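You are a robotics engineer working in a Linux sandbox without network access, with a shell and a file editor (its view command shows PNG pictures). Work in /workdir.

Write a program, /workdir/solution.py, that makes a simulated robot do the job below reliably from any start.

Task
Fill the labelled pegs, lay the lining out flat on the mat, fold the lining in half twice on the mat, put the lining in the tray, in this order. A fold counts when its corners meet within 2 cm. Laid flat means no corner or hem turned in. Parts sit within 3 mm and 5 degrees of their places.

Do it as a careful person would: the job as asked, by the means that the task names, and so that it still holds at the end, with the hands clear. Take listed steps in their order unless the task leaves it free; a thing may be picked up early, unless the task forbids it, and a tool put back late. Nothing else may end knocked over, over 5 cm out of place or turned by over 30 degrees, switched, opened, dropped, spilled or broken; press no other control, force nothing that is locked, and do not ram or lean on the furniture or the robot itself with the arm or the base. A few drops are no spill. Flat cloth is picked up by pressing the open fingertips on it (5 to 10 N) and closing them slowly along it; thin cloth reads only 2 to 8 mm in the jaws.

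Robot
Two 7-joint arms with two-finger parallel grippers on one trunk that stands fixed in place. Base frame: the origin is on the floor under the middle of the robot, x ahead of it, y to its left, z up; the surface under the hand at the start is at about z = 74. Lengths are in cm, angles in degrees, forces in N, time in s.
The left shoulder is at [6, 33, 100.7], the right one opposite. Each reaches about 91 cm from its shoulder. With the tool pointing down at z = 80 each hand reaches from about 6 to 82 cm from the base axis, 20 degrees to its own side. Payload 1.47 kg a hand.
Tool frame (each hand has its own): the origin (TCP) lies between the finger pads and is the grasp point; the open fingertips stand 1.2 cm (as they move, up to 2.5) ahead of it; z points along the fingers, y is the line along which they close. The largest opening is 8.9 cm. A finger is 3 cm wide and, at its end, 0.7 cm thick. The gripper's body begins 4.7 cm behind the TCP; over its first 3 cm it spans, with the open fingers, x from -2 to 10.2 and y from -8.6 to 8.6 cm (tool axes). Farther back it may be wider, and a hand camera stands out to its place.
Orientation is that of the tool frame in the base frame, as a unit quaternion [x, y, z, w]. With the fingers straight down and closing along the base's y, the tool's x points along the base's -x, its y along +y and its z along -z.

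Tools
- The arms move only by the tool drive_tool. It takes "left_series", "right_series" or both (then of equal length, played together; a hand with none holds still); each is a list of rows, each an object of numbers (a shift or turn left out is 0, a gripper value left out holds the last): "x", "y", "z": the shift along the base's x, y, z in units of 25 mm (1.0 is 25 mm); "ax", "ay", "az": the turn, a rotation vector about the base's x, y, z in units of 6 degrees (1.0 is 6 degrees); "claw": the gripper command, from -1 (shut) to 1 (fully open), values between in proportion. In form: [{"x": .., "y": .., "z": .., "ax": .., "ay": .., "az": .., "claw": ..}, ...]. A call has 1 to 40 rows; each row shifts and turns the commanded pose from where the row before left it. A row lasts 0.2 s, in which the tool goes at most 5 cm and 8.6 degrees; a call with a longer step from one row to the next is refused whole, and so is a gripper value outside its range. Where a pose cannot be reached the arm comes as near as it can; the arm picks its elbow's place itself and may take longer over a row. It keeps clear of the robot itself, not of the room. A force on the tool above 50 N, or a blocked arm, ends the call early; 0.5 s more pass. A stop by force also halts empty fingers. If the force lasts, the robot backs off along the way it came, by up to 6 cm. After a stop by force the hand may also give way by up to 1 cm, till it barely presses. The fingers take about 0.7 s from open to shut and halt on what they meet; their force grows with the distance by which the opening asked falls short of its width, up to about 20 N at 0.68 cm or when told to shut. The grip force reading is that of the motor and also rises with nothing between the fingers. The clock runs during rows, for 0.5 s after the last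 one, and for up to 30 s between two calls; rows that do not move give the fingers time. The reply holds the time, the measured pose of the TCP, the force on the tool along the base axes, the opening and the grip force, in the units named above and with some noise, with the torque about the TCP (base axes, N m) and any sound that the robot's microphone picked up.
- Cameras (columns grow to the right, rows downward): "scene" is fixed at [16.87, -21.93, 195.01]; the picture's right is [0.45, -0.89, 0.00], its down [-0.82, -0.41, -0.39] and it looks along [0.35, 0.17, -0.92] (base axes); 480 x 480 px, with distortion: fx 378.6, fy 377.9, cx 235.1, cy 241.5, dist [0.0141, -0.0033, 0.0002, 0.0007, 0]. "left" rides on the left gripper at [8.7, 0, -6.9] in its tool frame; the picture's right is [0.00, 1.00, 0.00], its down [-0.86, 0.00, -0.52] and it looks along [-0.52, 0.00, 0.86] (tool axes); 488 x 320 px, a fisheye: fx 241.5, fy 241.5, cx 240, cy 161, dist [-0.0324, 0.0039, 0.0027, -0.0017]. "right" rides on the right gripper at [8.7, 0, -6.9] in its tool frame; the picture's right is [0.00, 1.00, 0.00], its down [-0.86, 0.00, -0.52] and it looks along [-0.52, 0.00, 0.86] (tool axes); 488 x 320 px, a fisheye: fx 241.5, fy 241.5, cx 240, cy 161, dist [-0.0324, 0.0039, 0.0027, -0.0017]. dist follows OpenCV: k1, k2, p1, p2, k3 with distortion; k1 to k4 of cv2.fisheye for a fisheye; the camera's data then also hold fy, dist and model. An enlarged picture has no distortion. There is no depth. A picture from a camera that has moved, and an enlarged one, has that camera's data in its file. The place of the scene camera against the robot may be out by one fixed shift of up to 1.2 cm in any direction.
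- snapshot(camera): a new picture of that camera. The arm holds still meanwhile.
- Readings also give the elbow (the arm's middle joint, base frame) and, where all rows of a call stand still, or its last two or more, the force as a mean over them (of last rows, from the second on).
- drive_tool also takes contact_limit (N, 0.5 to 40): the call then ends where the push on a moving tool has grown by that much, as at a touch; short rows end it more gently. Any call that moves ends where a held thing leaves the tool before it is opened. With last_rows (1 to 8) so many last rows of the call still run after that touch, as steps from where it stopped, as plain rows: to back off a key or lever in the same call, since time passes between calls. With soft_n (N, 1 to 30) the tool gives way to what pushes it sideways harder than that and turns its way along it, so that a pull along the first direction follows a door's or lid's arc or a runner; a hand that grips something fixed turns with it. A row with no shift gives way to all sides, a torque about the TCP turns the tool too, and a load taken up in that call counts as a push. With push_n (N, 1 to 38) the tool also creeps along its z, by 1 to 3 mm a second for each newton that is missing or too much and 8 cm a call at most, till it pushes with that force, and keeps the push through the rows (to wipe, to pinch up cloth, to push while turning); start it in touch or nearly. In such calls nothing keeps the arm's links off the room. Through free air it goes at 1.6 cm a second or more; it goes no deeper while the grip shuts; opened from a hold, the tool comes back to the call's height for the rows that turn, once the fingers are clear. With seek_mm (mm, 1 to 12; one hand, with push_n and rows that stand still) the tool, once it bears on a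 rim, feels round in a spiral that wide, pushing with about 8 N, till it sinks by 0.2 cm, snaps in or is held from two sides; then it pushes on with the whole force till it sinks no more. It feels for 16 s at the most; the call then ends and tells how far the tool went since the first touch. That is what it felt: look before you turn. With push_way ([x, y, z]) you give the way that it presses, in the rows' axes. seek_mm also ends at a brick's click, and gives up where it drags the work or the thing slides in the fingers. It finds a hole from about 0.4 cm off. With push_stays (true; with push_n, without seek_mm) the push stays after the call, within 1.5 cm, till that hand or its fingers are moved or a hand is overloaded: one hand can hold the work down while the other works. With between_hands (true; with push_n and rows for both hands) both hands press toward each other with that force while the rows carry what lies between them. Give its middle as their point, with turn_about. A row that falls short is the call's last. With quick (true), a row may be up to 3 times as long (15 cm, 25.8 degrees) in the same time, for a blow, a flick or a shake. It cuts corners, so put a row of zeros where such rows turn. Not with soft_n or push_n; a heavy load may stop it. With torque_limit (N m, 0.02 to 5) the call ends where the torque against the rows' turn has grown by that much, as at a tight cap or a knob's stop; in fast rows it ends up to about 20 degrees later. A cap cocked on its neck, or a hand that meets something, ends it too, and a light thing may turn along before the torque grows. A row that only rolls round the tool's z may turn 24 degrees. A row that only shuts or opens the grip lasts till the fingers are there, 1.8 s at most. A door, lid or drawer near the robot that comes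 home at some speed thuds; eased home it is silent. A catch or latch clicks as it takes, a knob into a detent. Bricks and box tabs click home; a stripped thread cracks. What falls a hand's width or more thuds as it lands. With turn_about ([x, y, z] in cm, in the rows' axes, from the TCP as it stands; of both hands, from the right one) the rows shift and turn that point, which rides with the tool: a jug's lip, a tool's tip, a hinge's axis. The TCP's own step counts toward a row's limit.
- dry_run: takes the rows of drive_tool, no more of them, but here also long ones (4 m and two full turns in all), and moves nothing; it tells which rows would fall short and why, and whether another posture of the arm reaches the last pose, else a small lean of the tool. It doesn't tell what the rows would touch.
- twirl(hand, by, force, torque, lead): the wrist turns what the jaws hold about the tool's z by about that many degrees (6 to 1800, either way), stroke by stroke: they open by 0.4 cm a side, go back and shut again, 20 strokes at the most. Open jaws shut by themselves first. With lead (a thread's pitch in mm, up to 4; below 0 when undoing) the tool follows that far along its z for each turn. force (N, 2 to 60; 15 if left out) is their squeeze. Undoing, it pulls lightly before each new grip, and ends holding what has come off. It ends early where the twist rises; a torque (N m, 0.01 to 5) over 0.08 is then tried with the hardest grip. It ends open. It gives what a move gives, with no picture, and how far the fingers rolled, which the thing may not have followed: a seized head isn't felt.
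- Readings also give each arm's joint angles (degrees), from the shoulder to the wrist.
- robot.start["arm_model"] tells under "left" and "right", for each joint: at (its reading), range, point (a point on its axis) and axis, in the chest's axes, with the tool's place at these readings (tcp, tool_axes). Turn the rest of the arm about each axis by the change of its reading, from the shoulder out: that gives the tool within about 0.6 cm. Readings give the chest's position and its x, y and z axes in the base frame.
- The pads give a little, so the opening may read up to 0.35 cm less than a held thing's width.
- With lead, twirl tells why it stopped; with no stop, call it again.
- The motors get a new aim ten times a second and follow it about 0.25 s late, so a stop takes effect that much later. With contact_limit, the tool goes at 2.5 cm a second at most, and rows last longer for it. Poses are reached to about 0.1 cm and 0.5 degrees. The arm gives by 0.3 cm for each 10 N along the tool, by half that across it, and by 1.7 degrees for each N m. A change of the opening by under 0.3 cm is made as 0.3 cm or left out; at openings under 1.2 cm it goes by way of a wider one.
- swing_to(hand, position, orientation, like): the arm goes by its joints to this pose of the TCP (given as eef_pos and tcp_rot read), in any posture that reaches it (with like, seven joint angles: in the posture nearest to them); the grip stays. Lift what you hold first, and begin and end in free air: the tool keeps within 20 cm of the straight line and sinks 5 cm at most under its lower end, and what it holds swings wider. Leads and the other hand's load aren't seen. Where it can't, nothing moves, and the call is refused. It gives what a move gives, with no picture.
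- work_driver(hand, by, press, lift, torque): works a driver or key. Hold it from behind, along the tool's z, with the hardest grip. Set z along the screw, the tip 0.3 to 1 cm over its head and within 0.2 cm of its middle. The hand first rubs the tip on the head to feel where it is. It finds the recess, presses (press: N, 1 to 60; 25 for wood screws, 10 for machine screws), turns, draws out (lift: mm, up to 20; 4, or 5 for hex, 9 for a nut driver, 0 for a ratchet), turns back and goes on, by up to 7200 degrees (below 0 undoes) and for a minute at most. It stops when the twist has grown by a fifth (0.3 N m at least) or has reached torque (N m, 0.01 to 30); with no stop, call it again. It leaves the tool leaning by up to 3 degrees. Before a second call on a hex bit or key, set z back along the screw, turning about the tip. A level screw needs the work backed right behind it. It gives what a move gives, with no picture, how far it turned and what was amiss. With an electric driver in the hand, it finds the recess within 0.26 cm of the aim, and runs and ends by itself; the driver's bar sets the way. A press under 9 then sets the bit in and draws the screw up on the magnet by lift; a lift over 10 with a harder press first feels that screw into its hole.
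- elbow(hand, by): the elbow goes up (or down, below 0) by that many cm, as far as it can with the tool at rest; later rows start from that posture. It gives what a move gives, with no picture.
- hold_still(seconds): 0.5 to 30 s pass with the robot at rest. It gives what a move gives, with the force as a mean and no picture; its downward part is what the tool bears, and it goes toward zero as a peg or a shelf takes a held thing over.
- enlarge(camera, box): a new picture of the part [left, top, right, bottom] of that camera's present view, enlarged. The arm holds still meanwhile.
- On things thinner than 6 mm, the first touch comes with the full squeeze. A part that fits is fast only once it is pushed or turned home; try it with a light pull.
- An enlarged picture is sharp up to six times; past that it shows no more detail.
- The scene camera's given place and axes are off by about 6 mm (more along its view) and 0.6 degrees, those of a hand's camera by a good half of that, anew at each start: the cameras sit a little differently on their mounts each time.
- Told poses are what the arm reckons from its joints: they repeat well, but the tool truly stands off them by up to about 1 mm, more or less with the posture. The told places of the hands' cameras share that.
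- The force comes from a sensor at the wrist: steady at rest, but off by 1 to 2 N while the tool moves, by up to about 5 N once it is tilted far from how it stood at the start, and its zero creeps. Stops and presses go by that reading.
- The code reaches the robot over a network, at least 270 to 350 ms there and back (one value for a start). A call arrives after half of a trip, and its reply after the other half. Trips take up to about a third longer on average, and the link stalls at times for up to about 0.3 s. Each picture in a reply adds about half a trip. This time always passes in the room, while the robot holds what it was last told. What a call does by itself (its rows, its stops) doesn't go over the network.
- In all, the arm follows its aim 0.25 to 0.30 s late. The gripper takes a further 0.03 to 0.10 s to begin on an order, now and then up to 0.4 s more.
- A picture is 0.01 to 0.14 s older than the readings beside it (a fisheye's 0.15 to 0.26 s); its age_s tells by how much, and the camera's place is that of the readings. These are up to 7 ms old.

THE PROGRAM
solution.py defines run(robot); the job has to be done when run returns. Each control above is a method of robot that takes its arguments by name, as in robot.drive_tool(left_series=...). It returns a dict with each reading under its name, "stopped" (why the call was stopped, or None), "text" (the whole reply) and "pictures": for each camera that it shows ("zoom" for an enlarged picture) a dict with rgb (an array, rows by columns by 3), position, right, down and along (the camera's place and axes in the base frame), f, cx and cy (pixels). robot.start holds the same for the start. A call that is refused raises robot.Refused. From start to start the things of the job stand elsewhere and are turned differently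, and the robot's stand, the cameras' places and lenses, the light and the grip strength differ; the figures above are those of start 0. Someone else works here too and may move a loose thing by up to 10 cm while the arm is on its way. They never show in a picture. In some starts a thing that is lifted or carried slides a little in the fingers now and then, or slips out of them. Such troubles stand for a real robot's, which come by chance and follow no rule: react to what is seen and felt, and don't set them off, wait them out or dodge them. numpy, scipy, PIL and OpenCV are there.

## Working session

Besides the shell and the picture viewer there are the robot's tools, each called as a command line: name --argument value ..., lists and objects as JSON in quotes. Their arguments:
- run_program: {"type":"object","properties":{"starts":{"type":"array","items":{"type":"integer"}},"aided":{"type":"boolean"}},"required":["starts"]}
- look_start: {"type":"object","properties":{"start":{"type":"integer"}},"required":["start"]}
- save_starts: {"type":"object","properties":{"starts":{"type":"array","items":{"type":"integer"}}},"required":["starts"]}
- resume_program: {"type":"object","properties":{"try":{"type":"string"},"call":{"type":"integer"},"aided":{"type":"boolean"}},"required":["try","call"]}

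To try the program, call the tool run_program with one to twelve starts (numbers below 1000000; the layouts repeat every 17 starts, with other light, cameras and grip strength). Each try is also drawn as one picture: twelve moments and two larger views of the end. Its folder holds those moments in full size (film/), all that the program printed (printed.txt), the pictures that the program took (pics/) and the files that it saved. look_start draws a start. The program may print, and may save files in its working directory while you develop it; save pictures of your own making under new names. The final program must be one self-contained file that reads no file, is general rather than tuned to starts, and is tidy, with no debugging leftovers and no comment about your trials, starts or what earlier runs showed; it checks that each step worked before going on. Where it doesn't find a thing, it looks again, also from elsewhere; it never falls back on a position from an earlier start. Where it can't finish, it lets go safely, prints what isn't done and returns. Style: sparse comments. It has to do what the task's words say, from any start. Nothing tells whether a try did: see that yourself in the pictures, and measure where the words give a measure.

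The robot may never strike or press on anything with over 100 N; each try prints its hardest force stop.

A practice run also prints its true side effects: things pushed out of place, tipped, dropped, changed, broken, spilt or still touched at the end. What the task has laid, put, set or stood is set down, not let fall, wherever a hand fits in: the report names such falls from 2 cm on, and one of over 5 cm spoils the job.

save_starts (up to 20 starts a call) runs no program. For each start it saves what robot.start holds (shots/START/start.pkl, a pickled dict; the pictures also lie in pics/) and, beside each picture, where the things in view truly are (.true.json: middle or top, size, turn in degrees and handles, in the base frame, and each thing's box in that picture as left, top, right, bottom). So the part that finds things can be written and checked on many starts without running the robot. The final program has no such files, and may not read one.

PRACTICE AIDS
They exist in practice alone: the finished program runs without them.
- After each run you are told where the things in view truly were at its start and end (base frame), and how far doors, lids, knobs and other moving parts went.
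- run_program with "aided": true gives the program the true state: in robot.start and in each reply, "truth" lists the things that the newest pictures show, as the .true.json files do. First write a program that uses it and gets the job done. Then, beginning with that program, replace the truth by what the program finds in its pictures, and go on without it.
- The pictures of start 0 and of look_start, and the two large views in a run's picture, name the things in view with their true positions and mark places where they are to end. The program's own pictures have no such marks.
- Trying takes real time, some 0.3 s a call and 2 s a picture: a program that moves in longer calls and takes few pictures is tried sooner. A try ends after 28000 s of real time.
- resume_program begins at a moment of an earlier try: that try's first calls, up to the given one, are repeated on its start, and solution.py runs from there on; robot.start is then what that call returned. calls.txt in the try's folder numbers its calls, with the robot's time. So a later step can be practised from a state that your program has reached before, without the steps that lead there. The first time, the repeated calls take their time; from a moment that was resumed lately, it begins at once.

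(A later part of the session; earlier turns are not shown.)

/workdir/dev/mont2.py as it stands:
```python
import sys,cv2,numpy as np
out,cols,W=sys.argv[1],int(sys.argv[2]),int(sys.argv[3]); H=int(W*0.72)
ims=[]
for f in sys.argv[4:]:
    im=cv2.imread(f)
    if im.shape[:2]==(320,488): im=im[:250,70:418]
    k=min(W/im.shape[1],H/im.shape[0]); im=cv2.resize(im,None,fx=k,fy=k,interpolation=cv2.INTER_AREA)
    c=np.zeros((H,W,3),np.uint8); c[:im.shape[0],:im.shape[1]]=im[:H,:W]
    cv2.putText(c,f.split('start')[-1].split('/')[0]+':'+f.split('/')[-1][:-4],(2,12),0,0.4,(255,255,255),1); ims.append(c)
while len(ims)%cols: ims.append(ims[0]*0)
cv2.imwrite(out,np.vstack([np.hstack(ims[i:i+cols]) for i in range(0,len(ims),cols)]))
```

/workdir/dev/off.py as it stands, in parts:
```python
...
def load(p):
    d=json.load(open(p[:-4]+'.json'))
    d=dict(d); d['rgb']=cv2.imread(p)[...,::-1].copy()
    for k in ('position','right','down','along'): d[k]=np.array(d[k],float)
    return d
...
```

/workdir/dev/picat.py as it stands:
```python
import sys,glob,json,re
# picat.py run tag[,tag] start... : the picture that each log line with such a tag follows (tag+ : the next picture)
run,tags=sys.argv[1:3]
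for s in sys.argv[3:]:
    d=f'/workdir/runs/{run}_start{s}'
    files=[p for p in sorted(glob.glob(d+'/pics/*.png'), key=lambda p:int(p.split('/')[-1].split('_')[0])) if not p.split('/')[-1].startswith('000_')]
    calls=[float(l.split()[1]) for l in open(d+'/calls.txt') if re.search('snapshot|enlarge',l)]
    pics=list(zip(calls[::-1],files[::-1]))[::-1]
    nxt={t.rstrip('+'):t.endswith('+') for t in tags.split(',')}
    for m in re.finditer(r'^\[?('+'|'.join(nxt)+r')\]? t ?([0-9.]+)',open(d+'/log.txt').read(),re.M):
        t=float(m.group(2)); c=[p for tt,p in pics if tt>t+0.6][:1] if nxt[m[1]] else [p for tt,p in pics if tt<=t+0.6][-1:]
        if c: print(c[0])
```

View /workdir/tmp/m.png

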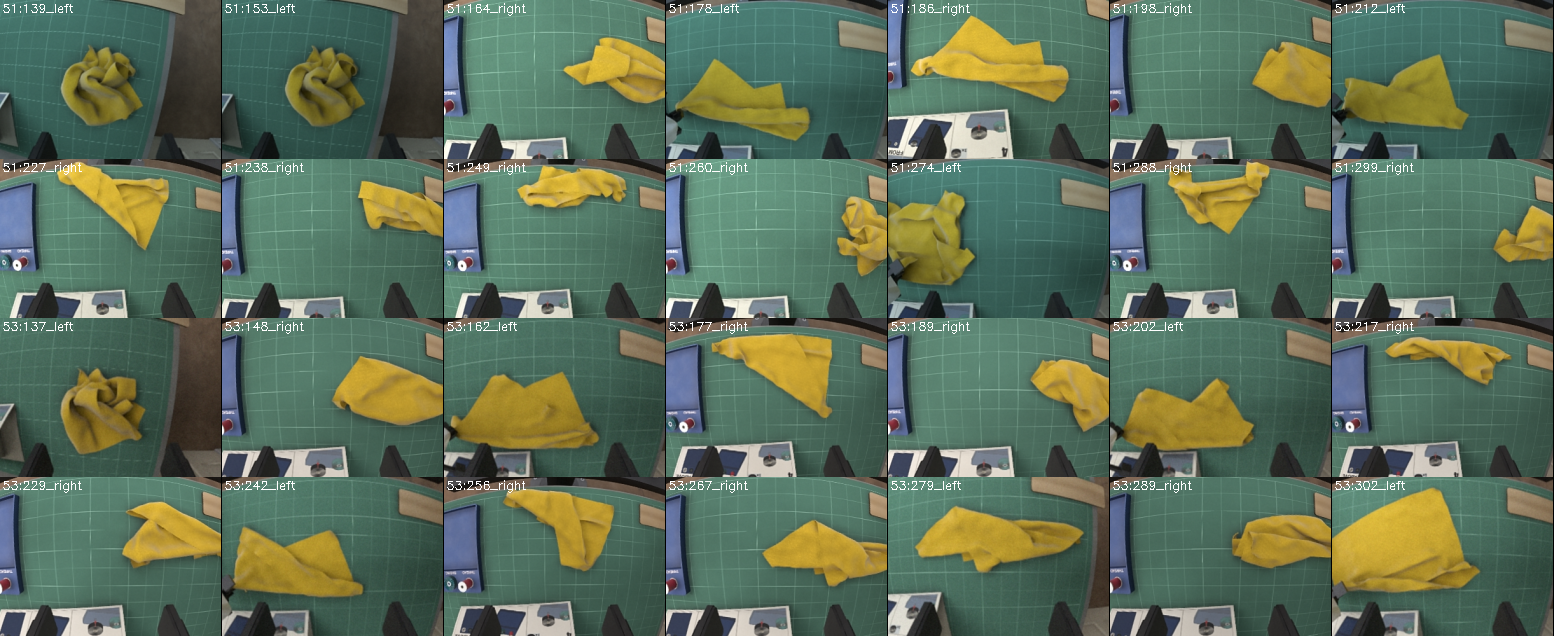

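```bash
cd /workdir; for s in 51 53; do sed -n '/^CLOTH/,/refused/p' runs/070_start$s/log.txt | grep -v "share\|STEP\|touched\|released" | sed -E 's/ F\[[^]]*\]//g; s/ r[0-9]+ / /; s/, .crooked.*runs.://; s/.inward.: \[[^]]*\]//' | cut -c1-215; done
```

```text
CLOTH 202.1
[LOOK] t208.3  [[54.2,32.3,74.1],[47.8,23.8,75.5],[66.3,27.6,74.1],[61.6,40.3,74.1]] 0.24
corner {'tip': [61.9, 40.4],  [9.2, 5.0]} 5
[pinched] t225.9 l[ 59.7  36.4  79.1 129.8] w0.0/10.6 [[54.2,32.2,74.1],[47.8,23.8,75.5],[66.4,27.4,74.1],[61.1,39.7,74.1]] 0.24
TROUBLE the lining is not in the fingers
[LOOK] t238.5  [[54.2,32.3,74.1],[47.8,23.8,75.5],[66.4,27.4,74.1],[61.1,39.7,74.1]] 0.24
corner {'tip': [53.4, 36.4],  [6.0, 3.8]} 42
[pinched] t255.4 l[ 50.7  32.7  79.6 122.9] w0.64/11.5 [[51.9,28.9,76.8],[47.1,23.5,75.5],[66.4,27.4,74.1],[61.4,39.8,74.1]] 0.24
[trailed] t265.9 l[ 43.   37.   82.  125.9] w0.64/11.6 [[43.8,33.7,78.7],[36.1,8.9,74.1],[44.5,-0.7,74.9],[41.3,26.6,74.1]] 0.32
tail {'tip': [43.6, -0.2],  [7.6, 6.2]} 49
[pinched] t284.4 r[ 44.8   4.2  79.2 -34.8] w0.29/23.1 [[43.7,33.7,78.6],[35.3,8.3,74.1],[43.9,1.3,76.6],[41.1,26.8,74.1]] 0.3
[taut] t290.7 l[ 30.   20.2 104.  126.1] w0.64/12.5 r[ 30.  -18.2 104.  -22.6] w0.29/22.9 [[30.8,17.0,100.5],[26.7,-7.0,88.9],[29.7,-21.2,101.3],[31.0,10.9,88.4]] 0.16
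gap 37.9
[triangle] t305.9  [[53.0,11.7,74.9],[37.9,-9.2,74.1],[52.6,-24.0,77.8],[44.8,8.6,74.2]] 0.35
area 0.35
[LOOK] t318.7  [[53.0,11.5,74.9],[37.9,-9.4,74.1],[51.9,-27.2,74.9],[44.8,8.5,74.2]] 0.38
corner {'tip': [44.3, 8.8],  [7.6, 6.8]} 4
[pinched] t340.7 l[ 46.8   5.1  79.  194. ] w0.26/25.1 [[52.7,12.1,74.3],[36.9,-7.0,74.1],[50.2,-26.7,74.3],[45.5,5.3,74.8]] 0.37
[trailed] t351.3 l[ 42.9  37.   82.  136.1] w0.26/24.7 [[40.5,30.3,75.0],[36.5,14.2,75.5],[42.6,13.1,74.1],[42.3,38.0,77.7]] 0.32
tail {'tip': [47.5, 5.4],  [12.2, 11.2]} 4
[pinched] t365.5 r[ 47.8  10.1  79.2 -25.4] w0.38/20.0 [[40.4,30.2,75.2],[36.8,13.2,75.4],[43.2,12.7,74.1],[42.3,38.0,77.8]] 0.3
[taut] t372.2 l[ 29.9  18.1 104.  136.5] w0.26/24.5 r[ 30.1 -16.2 104.1 -43.8] w0.38/19.7 [[34.8,7.7,76.4],[25.1,-8.5,97.4],[25.8,-13.3,94.0],[29.5,19.3,99.8]] 0.24
gap 33.8
   {'tip': [37.8, 7.1],  [10.6, 12.2]} 3 32.1
[triangle] t388.0  [[42.2,8.4,74.3],[45.1,-13.4,74.7],[43.2,-21.7,74.1],[53.9,15.0,74.1]] 0.37
area 0.37
[pinched] t402.8 l[40.8  3.6 79.3 20.5] w0.19/24.5 [[41.3,6.3,75.2],[45.1,-13.4,74.5],[43.3,-22.1,74.1],[52.2,14.2,74.1]] 0.34
[taut] t407.7 l[ 44.   12.1 104.1   0.6] w0.19/24.7 r[ 44.  -18.3 104.1 -88.4] w0.35/19.5 [[45.3,14.4,98.2],[42.4,-7.5,99.2],[41.1,-14.8,93.3],[50.2,7.2,81.9]] 0.16
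hem gap 29.9
[LOOK] t424.3  [[30.9,13.5,74.1],[24.2,-7.7,75.3],[25.3,-17.3,74.3],[49.4,6.1,75.7]] 0.36
corner {'tip': [23.2, -21.7],  [4.2, 4.6]} 21
[pinched] t440.5 l[ 23.2 -17.1  79.4 198.5] w0.38/25.3 [[30.9,13.0,74.1],[23.5,-10.5,75.5],[25.8,-18.0,74.4],[47.9,7.0,76.9]] 0.34
[trailed] t452.8 l[43.1 37.  82.  44.9] w0.35/25.2 [[37.2,5.4,75.5],[45.1,33.1,75.6],[43.8,39.3,74.1],[36.2,3.7,75.4]] 0.26
tail {'tip': [30.7, 5.1],  [5.2, 12.2]} 11
[pinched] t470.4 r[  32.8    9.2   79.4 -188.4] w0.13/25.3 [[38.1,6.1,74.1],[45.2,33.2,75.7],[43.8,39.4,74.1],[35.7,6.0,74.3]] 0.26
TROUBLE the lining is not in the fingers
[LOOK] t485.5  [[22.4,-8.2,74.3],[31.9,11.4,75.4],[30.7,18.6,74.6],[33.3,-15.1,74.2]] 0.27
corner {'tip': [22.2, -8.1],  [6.6, 4.4]} 16
[pinched] t508.1 l[ 26.6  -7.5  79.3 256.9] w0.19/23.5 [[21.2,-7.5,74.3],[31.6,11.2,75.5],[30.8,18.6,74.6],[31.3,-15.2,74.2]] 0.27
[trailed] t519.8 l[ 43.2  37.   82.  133.3] w0.16/23.1 [[38.8,18.0,74.1],[57.1,22.2,76.2],[46.5,14.0,74.1],[41.3,30.4,74.1]] 0.25
tail {'tip': [50.7, 15.3],  [6.0, 4.6]} 37
[pinched] t536.9 r[49.2 19.6 79.3 -1.1] w0.7/7.2 [[38.8,18.0,74.1],[57.5,21.8,76.1],[44.2,15.6,74.8],[41.3,30.4,74.1]] 0.26
[taut] t542.3 l[ 29.9   9.3 104.1 132.7] w0.19/23.4 r[ 30.   -7.8 104.2 -56.1] w0.26/25.4 [[29.7,11.1,74.1],[31.1,-14.2,74.1],[27.9,-1.3,99.9],[28.9,11.4,91.0]] 0.16
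gap 16.6
   {'tip': [31.6, -6.3],  [5.2, 4.6]} 41 26.0
   {'tip': [33.7, -1.3],  [4.2, 5.2]} 41 27.7
[triangle] t560.0  [[30.9,-6.7,74.4],[31.7,-25.2,77.3],[49.5,-15.1,75.8],[46.7,-0.7,74.9]] 0.47
area 0.48
[pinched] t571.5 l[37.5 -3.7 79.3 78. ] w0.35/9.3 [[33.5,-7.3,74.2],[31.2,-24.4,77.1],[49.1,-15.3,75.8],[45.2,-0.1,74.5]] 0.44
[taut] t577.4 l[ 44.1  11.5 104.   98.8] w0.35/9.4 r[  44.   -17.7  104.  -100.6] w0.26/25.1 [[40.8,6.9,102.2],[43.8,-2.5,80.2],[43.5,-10.5,100.2],[50.5,2.0,86.7]] 0.15
hem gap 28.8
[LOOK] t594.9  [[20.5,4.0,73.8],[41.9,-5.2,74.8],[26.2,-14.2,78.2],[45.0,-2.0,74.1]] 0.32
corner {'tip': [44.6, -1.6],  [12.2, 7.6]} 3
[pinched] t609.5 l[40.2 -0.5 79.2 56.7] w0.29/22.2 [[22.3,4.6,74.3],[40.5,-4.8,74.5],[26.4,-14.2,78.1],[42.8,-0.9,74.4]] 0.29
[trailed] t619.8 l[ 43.2  37.   82.  135.3] w0.29/22.6 [[39.5,22.6,74.1],[44.9,34.7,75.1],[43.9,13.3,75.6],[43.8,39.2,76.9]] 0.24
tail {'tip': [48.9, 10.8],  [6.6, 6.2]} 24
   !! 626.2 right hand out of reach, approached as far as the arm can: row 4 (row 4: joint 1 at its end (1 is at the shoulder); short by 2.8 cm and 5.0 degrees)
TROUBLE the lining is out of reach
ELBOW right [33.11, -32.39, 112.99] [170.1, -64.4, -94.2, 88.1, -64.0, 87.1, -81.9]
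TROUBLE the robot refused elbow: 50 is not a number from -40 to 40
CLOTH 194.6
[LOOK] t201.4  [[56.2,33.2,74.1],[50.1,19.7,75.5],[70.0,24.0,74.1],[59.2,37.8,74.1]] 0.28
corner {'tip': [51.1, 33.9],  [5.8, 5.4]} 17
[pinched] t221.0 l[ 52.7  29.6  79.4 178.7] w0.33/24.7 [[56.6,31.4,74.1],[50.0,20.1,75.5],[70.0,24.0,74.1],[59.1,37.9,74.1]] 0.28
[trailed] t232.7 l[ 43.1  36.2  81.9 130.6] w0.33/25.9 [[45.6,33.9,75.3],[43.0,12.2,74.1],[46.9,-1.4,77.6],[42.5,21.2,74.1]] 0.38
tail {'tip': [47.5, -3.6],  [4.0, 4.8]} 36
[pinched] t257.6 r[  44.    -0.5   79.2 -110.8] w0.23/22.7 [[45.5,34.0,75.4],[43.0,12.3,74.1],[46.2,-3.0,76.4],[42.5,21.2,74.1]] 0.38
[taut] t263.4 l[ 30.   21.2 104.  130.6] w0.33/25.7 r[  29.9  -20.5  103.9 -128.6] w0.23/23.2 [[32.9,19.3,97.5],[31.1,-4.9,86.0],[31.3,-22.5,96.0],[32.4,9.2,81.0]] 0.19
gap 41.3
   {'tip': [37.8, 8.9],  [11.2, 8.2]} 10 34.1
[triangle] t278.7  [[57.5,15.1,74.3],[39.8,-7.0,74.1],[50.3,-24.3,74.1],[38.6,9.2,74.6]] 0.47
area 0.5
[pinched] t288.4 l[40.9  5.6 79.1 23.2] w0.23/17.7 [[57.1,15.1,74.3],[39.3,-7.3,74.1],[51.4,-25.5,74.1],[39.5,7.0,74.2]] 0.45
[taut] t293.0 l[ 44.   12.  104.1  -3.2] w0.29/17.9 r[  44.   -19.5  104.1 -173.2] w0.29/23.1 [[46.6,14.9,79.3],[44.3,0.1,93.0],[43.4,-20.3,95.6],[43.6,12.7,98.4]] 0.18
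hem gap 31.0
[LOOK] t311.4  [[50.2,13.9,74.1],[31.9,-4.4,74.2],[29.8,-25.1,74.6],[26.0,13.3,74.4]] 0.45
corner {'tip': [26.0, 12.9],  [12.2, 9.8]} 3
[pinched] t327.1 l[ 27.3   8.5  79.3 177.5] w0.29/16.8 [[50.4,14.2,74.1],[31.7,-3.3,74.3],[28.9,-23.8,74.6],[25.7,10.4,74.3]] 0.43
[trailed] t338.8 l[ 43.1  36.2  81.9 135.3] w0.29/16.9 [[38.9,27.2,74.2],[39.1,18.2,74.1],[38.4,12.1,75.0],[41.9,37.0,76.1]] 0.31
tail {'tip': [41.8, 4.5],  [6.0, 7.0]} 15
[pinched] t355.0 r[  39.2    8.3   79.3 -125. ] w0.23/24.9 [[39.0,27.2,74.4],[38.8,18.1,74.1],[38.3,11.9,75.1],[41.9,37.0,76.2]] 0.3
[taut] t362.4 l[ 30.   20.3 104.  135.6] w0.29/16.8 r[  29.9  -19.6  104.1 -129.8] w0.23/24.9 [[35.1,11.3,81.2],[27.9,-10.7,95.3],[29.9,-8.0,90.6],[28.7,20.8,98.2]] 0.25
gap 39.4
   {'tip': [41.4, 8.7],  [4.2, 0.8]} 90 32.6
   {'tip': [39.5, 5.8],  [5.0, 4.0]} 34 30.7
[triangle] t378.1  [[42.3,9.2,74.2],[46.8,-13.9,74.2],[43.6,-12.5,74.1],[51.9,14.9,74.1]] 0.39
area 0.43
[pinched] t393.4 l[43.5  3.5 79.3 39.6] w0.2/23.4 [[43.9,9.0,74.1],[46.2,-14.1,74.2],[43.1,-13.2,74.1],[50.5,14.7,74.1]] 0.36
[taut] t399.5 l[ 43.9  12.2 104.   -8.3] w0.2/23.0 r[  43.9  -19.6  103.9 -173.9] w0.23/25.2 [[43.8,14.2,94.0],[45.5,-11.2,94.6],[44.9,-10.3,87.4],[47.2,12.2,88.9]] 0.17
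hem gap 31.3
[LOOK] t418.4  [[32.0,18.2,74.4],[30.6,-12.1,75.3],[33.4,-14.4,74.6],[39.2,11.4,74.7]] 0.23
corner {'tip': [29.9, -23.5],  [4.4, 4.8]} 32
[pinched] t440.7 l[ 29.  -18.9  79.3 212.5] w0.23/24.1 [[31.4,16.3,74.4],[31.1,-14.3,75.7],[33.3,-15.3,74.7],[38.8,9.7,74.7]] 0.23
[trailed] t452.6 l[43.1 36.5 81.9 36.2] w0.23/24.1 [[35.0,1.1,74.7],[44.7,33.7,74.1],[45.3,21.2,74.4],[49.5,3.2,75.2]] 0.31
tail {'tip': [45.9, -0.1],  [4.4, 4.4]} 53
[pinched] t471.2 r[ 48.    4.   79.2 -48.3] w0.23/22.4 [[35.7,1.0,74.7],[44.7,33.7,74.1],[45.3,21.2,74.5],[50.1,6.4,74.3]] 0.28
[taut] t477.3 l[ 29.9  19.6 104.   36.3] w0.23/24.1 r[ 30.  -18.7 104.  -55.9] w0.23/22.7 [[26.1,-12.5,88.5],[31.3,16.1,95.1],[28.0,8.6,85.4],[32.4,-16.2,98.5]] 0.2
gap 37.8
   {'tip': [37.6, 6.2],  [12.2, 4.4]} 29 31.9
[triangle] t490.3  [[39.9,-19.4,74.2],[52.8,11.0,74.3],[38.8,6.7,75.9],[55.0,-18.9,74.8]] 0.39
area 0.42
[pinched] t500.5 l[40.5  2.6 79.2 18.8] w0.23/23.5 [[39.8,-19.4,74.2],[52.5,10.7,74.3],[39.6,5.1,76.4],[55.0,-18.6,75.0]] 0.37
[taut] t505.3 l[ 43.9  11.2 104.   -8.8] w0.23/22.5 r[  44.   -18.5  104.  -100.7] w0.23/21.9 [[40.7,-7.2,89.4],[45.4,1.8,83.7],[44.6,13.4,101.3],[48.4,-15.8,99.3]] 0.17
hem gap 29.2
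[LOOK] t523.5  [[33.4,-10.3,74.3],[46.8,-0.2,75.1],[28.4,13.6,76.1],[27.3,-20.7,75.5]] 0.39
corner {'tip': [28.0, 14.3],  [12.2, 5.8]} 5
[pinched] t539.3 l[ 29.1   9.9  79.4 173.1] w0.23/19.8 [[33.2,-9.6,74.4],[46.7,-0.2,75.1],[28.2,12.7,76.1],[27.8,-19.8,74.9]] 0.37
[trailed] t550.1 l[ 42.9  36.3  82.  135.1] w0.23/20.2 [[45.4,-6.6,74.8],[52.8,13.2,74.1],[43.8,38.3,77.2],[51.1,7.4,74.6]] 0.33
tail {'tip': [45.3, -7.2],  [5.0, 7.4]} 6
   !! 569.7 stopped in row 2 (right hand): the held thing left the tool; the commanded pose is now the measured one
[pinched] t569.7 r[  44.6   -2.7   79.2 -150.7] w0.0/21.4 [[47.1,-6.8,74.6],[52.8,13.2,74.1],[43.8,38.3,77.3],[51.6,7.4,74.6]] 0.34
TROUBLE the lining is not in the fingers
[LOOK] t583.3  [[47.1,-6.8,74.6],[52.8,13.2,74.1],[45.7,38.7,75.4],[51.6,7.4,74.6]] 0.36
corner {'tip': [46.6, -7.3],  [4.2, 12.2]} 28
[pinched] t599.1 l[ 44.9  -3.   79.1 222.3] w0.23/27.2 [[44.9,-5.2,74.1],[52.9,13.1,74.1],[45.4,37.8,75.9],[52.2,6.7,75.1]] 0.33
[trailed] t612.3 l[43.  36.3 82.  52.6] w0.23/26.7 [[42.7,38.4,76.6],[45.6,4.9,78.2],[40.4,1.2,75.8],[43.1,16.5,74.1]] 0.32
tail {'tip': [45.6, -0.5],  [5.2, 4.8]} 59
[pinched] t625.9 r[ 46.6   4.   79.5 -33.6] w0.23/10.6 [[42.7,38.4,76.6],[46.1,4.4,78.3],[41.0,-1.0,76.6],[43.0,16.6,74.1]] 0.31
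[taut] t631.9 l[ 30.   17.4 104.   52.6] w0.23/26.8 r[ 30.  -16.6 104.  -64.3] w0.23/10.0 [[30.1,19.2,98.4],[31.2,-14.2,98.4],[29.5,-22.9,86.6],[27.7,11.4,75.4]] 0.15
gap 33.5
   {'tip': [26.6, 6.3],  [4.2, 12.2]} 36 38.5
[triangle] t645.5  [[49.2,17.2,74.5],[54.0,-19.4,74.1],[39.6,-28.2,74.1],[27.9,5.6,75.3]] 0.67
area 0.71
ELBOW right [23.42, -55.2, 110.19] [117.5, -71.8, -85.9, 122.7, -72.6, 83.5, -55.8]
TROUBLE the robot refused elbow: 50 is not a number from -40 to 40
```

```bash
cd /workdir; ls runs/070_start51/pics | sed -n '1,400p' | grep png | tr '\n' ' ' | cut -c1-1500; echo; grep -n "" runs/070_start51/calls.txt | sed -n '176,200p' | cut -c1-120; ls runs/070_start51 runs/070_start51/film
```

```text
000_left.png 000_right.png 000_scene.png 002_right.png 004_left.png 007_left.png 021_right.png 033_right.png 041_right.png 043_left.png 046_left.png 060_right.png 072_right.png 079_right.png 082_left.png 084_left.png 100_right.png 103_right.png 113_right.png 120_right.png 123_left.png 125_left.png 134_left.png 137_right.png 139_left.png 140_zoom.png 151_right.png 153_left.png 154_zoom.png 164_right.png 178_left.png 184_right.png 186_right.png 187_zoom.png 198_right.png 212_left.png 227_right.png 228_zoom.png 238_right.png 249_right.png 250_zoom.png 260_right.png 274_left.png 288_right.png 289_zoom.png 299_right.png 337_left.png 346_left.png 

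176:176 401.0 s drive_tool
177:177 402.8 s drive_tool
178:178 405.6 s drive_tool
179:179 407.7 s drive_tool
180:180 409.6 s drive_tool
181:181 414.1 s drive_tool
182:182 416.5 s drive_tool
183:183 419.7 s drive_tool
184:184 421.0 s drive_tool
185:185 424.3 s drive_tool
186:186 424.6 s snapshot
187:187 425.2 s enlarge
188:188 428.1 s drive_tool
189:189 434.5 s drive_tool
190:190 436.4 s drive_tool
191:191 439.2 s drive_tool
192:192 440.5 s drive_tool
193:193 447.7 s drive_tool
194:194 452.8 s drive_tool
195:195 456.1 s drive_tool
196:196 456.5 s snapshot
197:197 463.0 s drive_tool
198:198 464.7 s drive_tool
199:199 468.4 s drive_tool
200:200 470.4 s drive_tool
runs/070_start51:
calls.txt
film
film.png
log.txt
pics
printed.txt
solution.py

runs/070_start51/film:
00_0s.png
01_26s.png
02_63s.png
03_88s.png
04_129s.png
05_163s.png
06_229s.png
07_291s.png
08_403s.png
09_499s.png
10_653s.png
11_702s.png
```

```bash
cd /workdir; ls shots | head -3; f=$(ls shots/*/pics/*scene.true.json | head -1); python3 -c "
import json,sys
d=json.load(open('$f'))
d=d if isinstance(d,list) else d.get('things',d)
for t in d:
    if 'lining' in str(t)[:60]: print(t)
"; grep -h "^tail\|^gap\|^hem gap\|^corner\|^area\|^\[LOOK" runs/070_start{52,55,57,58,60,61,62,64,65,66}/log.txt | sed -E "s/\{'tip': (\[[^]]*\]).*\}/\1/; s/ r[0-9]+ .*\]\]//" | awk '/^corner/{printf "\n"; on=1} on{printf "%s | ", $0} /LOOK/{on=0}' | awk 'length>60' | cut -c1-200 | head -40
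```

```text
0
1
10
{'name': 'lining', 'centre': [57.3, 28.3, 76.0], 'corners': [[47.8, 29.0, 74.9], [59.6, 18.2, 75.8], [69.0, 27.7, 74.5], [61.6, 40.4, 74.1]], 'top_z': 80.7, 'own_corners': [[54.2, 32.3, 74.1], [47.8, 23.9, 75.5], [66.3, 27.6, 74.1], [61.6, 40.4, 74.1]], 'lies_open': 0.24, 'box': [131, 194, 188, 249]}
corner [45.4, 25.3] 7 | tail [39.9, -4.4] 4 | gap 42.5 | area 0.5 | hem gap 30.3 | [LOOK] t433.4 0.65 | 
corner [26.9, -26.8] 28 | tail [38.0, -10.1] 10 | gap 46.5 | area 0.45 | hem gap 25.8 | [LOOK] t224.3 0.27 | 
corner [50.4, 40.6] 29 | tail [39.7, 10.1] 13 | gap 35.4 | area 0.65 | [LOOK] t307.8 0.65 | 
corner [54.9, 29.9] 19 | tail [47.4, 1.4] 9 | gap 45.1 | area 0.6 | hem gap 30.3 | [LOOK] t390.8 0.87 | 
corner [49.7, 38.9] 8 | tail [35.7, 11.9] 7 | gap 32.7 | area 0.64 | [LOOK] t397.1 0.68 | 
corner [61.7, 31.0] 7 | tail [47.2, -2.5] 6 | gap 36.2 | area 0.84 | [LOOK] t264.5 0.82 | 
corner [23.2, -27.0] 5 | tail [33.1, -7.4] 12 | gap 46.6 | area 0.59 | hem gap 31.7 | [LOOK] t454.8 0.27 | 
corner [49.1, 11.9] 21 | tail [37.8, -0.6] 30 | [LOOK] t306.2 0.3 | 
corner [64.4, 42.2] 13 | tail [38.8, 10.9] 6 | gap 39.2 | area 0.58 | hem gap 29.0 | [LOOK] t409.4 0.87 | 
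corner [52.5, 32.1] 4 | tail [49.8, 2.2] 6 | gap 35.1 | area 0.57 | hem gap 26.4 | [LOOK] t370.7 0.86 | 
corner [51.4, 36.0] 10 | tail [48.1, 7.7] 38 | gap 28.0 | area 0.64 | hem gap 29.1 | [LOOK] t317.3 0.76 | 
corner [59.1, 37.1] 21 | tail [44.5, -0.7] 6 | gap 37.4 | area 0.72 | [LOOK] t328.1 0.73 | 
corner [40.7, 14.9] 37 | tail [45.7, -5.6] 43 | gap 44.1 | area 0.53 | [LOOK] t516.9 0.53 | 
corner [33.1, 2.7] 47 | tail [39.3, 5.1] 7 | gap 41.9 | area 0.45 | hem gap 26.8 | [LOOK] t624.5 0.76 | 
corner [47.3, 44.5] 26 | tail [47.7, 11.9] 6 | gap 38.2 | area 0.49 | [LOOK] t320.4 0.25 | 
corner [46.6, 16.2] 10 | tail [34.5, 7.3] 30 | gap 40.6 | area 0.54 | hem gap 25.0 | [LOOK] t428.8 0.69 | 
corner [51.5, 32.4] 11 | tail [47.6, -6.9] 5 | gap 45.5 | area 0.55 | hem gap 31.5 | [LOOK] t371.4 0.73 | 
```

```bash
cd /workdir; python3 dev/mont2.py tmp/m.png 6 260 $(python3 dev/picat.py 070 LOOK 61 | sed -n '2,10p') $(python3 dev/picat.py 070 LOOK 66 | sed -n '5,19p'); grep -h "^pair" runs/070_start61/log.txt | tr '\n' ' '; echo; grep -h "^pair" runs/070_start66/log.txt | tr '\n' ' '
```

```text
pair (3, 1) pair (2, 0) pair (3, 0) pair (2, 1) pair (2, 0) pair (2, 1) pair (2, 0) 
pair (2, 1) pair (3, 0) pair (2, 1) pair (2, 1) pair (2, 1) pair (2, 0) pair (2, 1) pair (2, 1) pair (2, 1) pair (3, 1) 
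```

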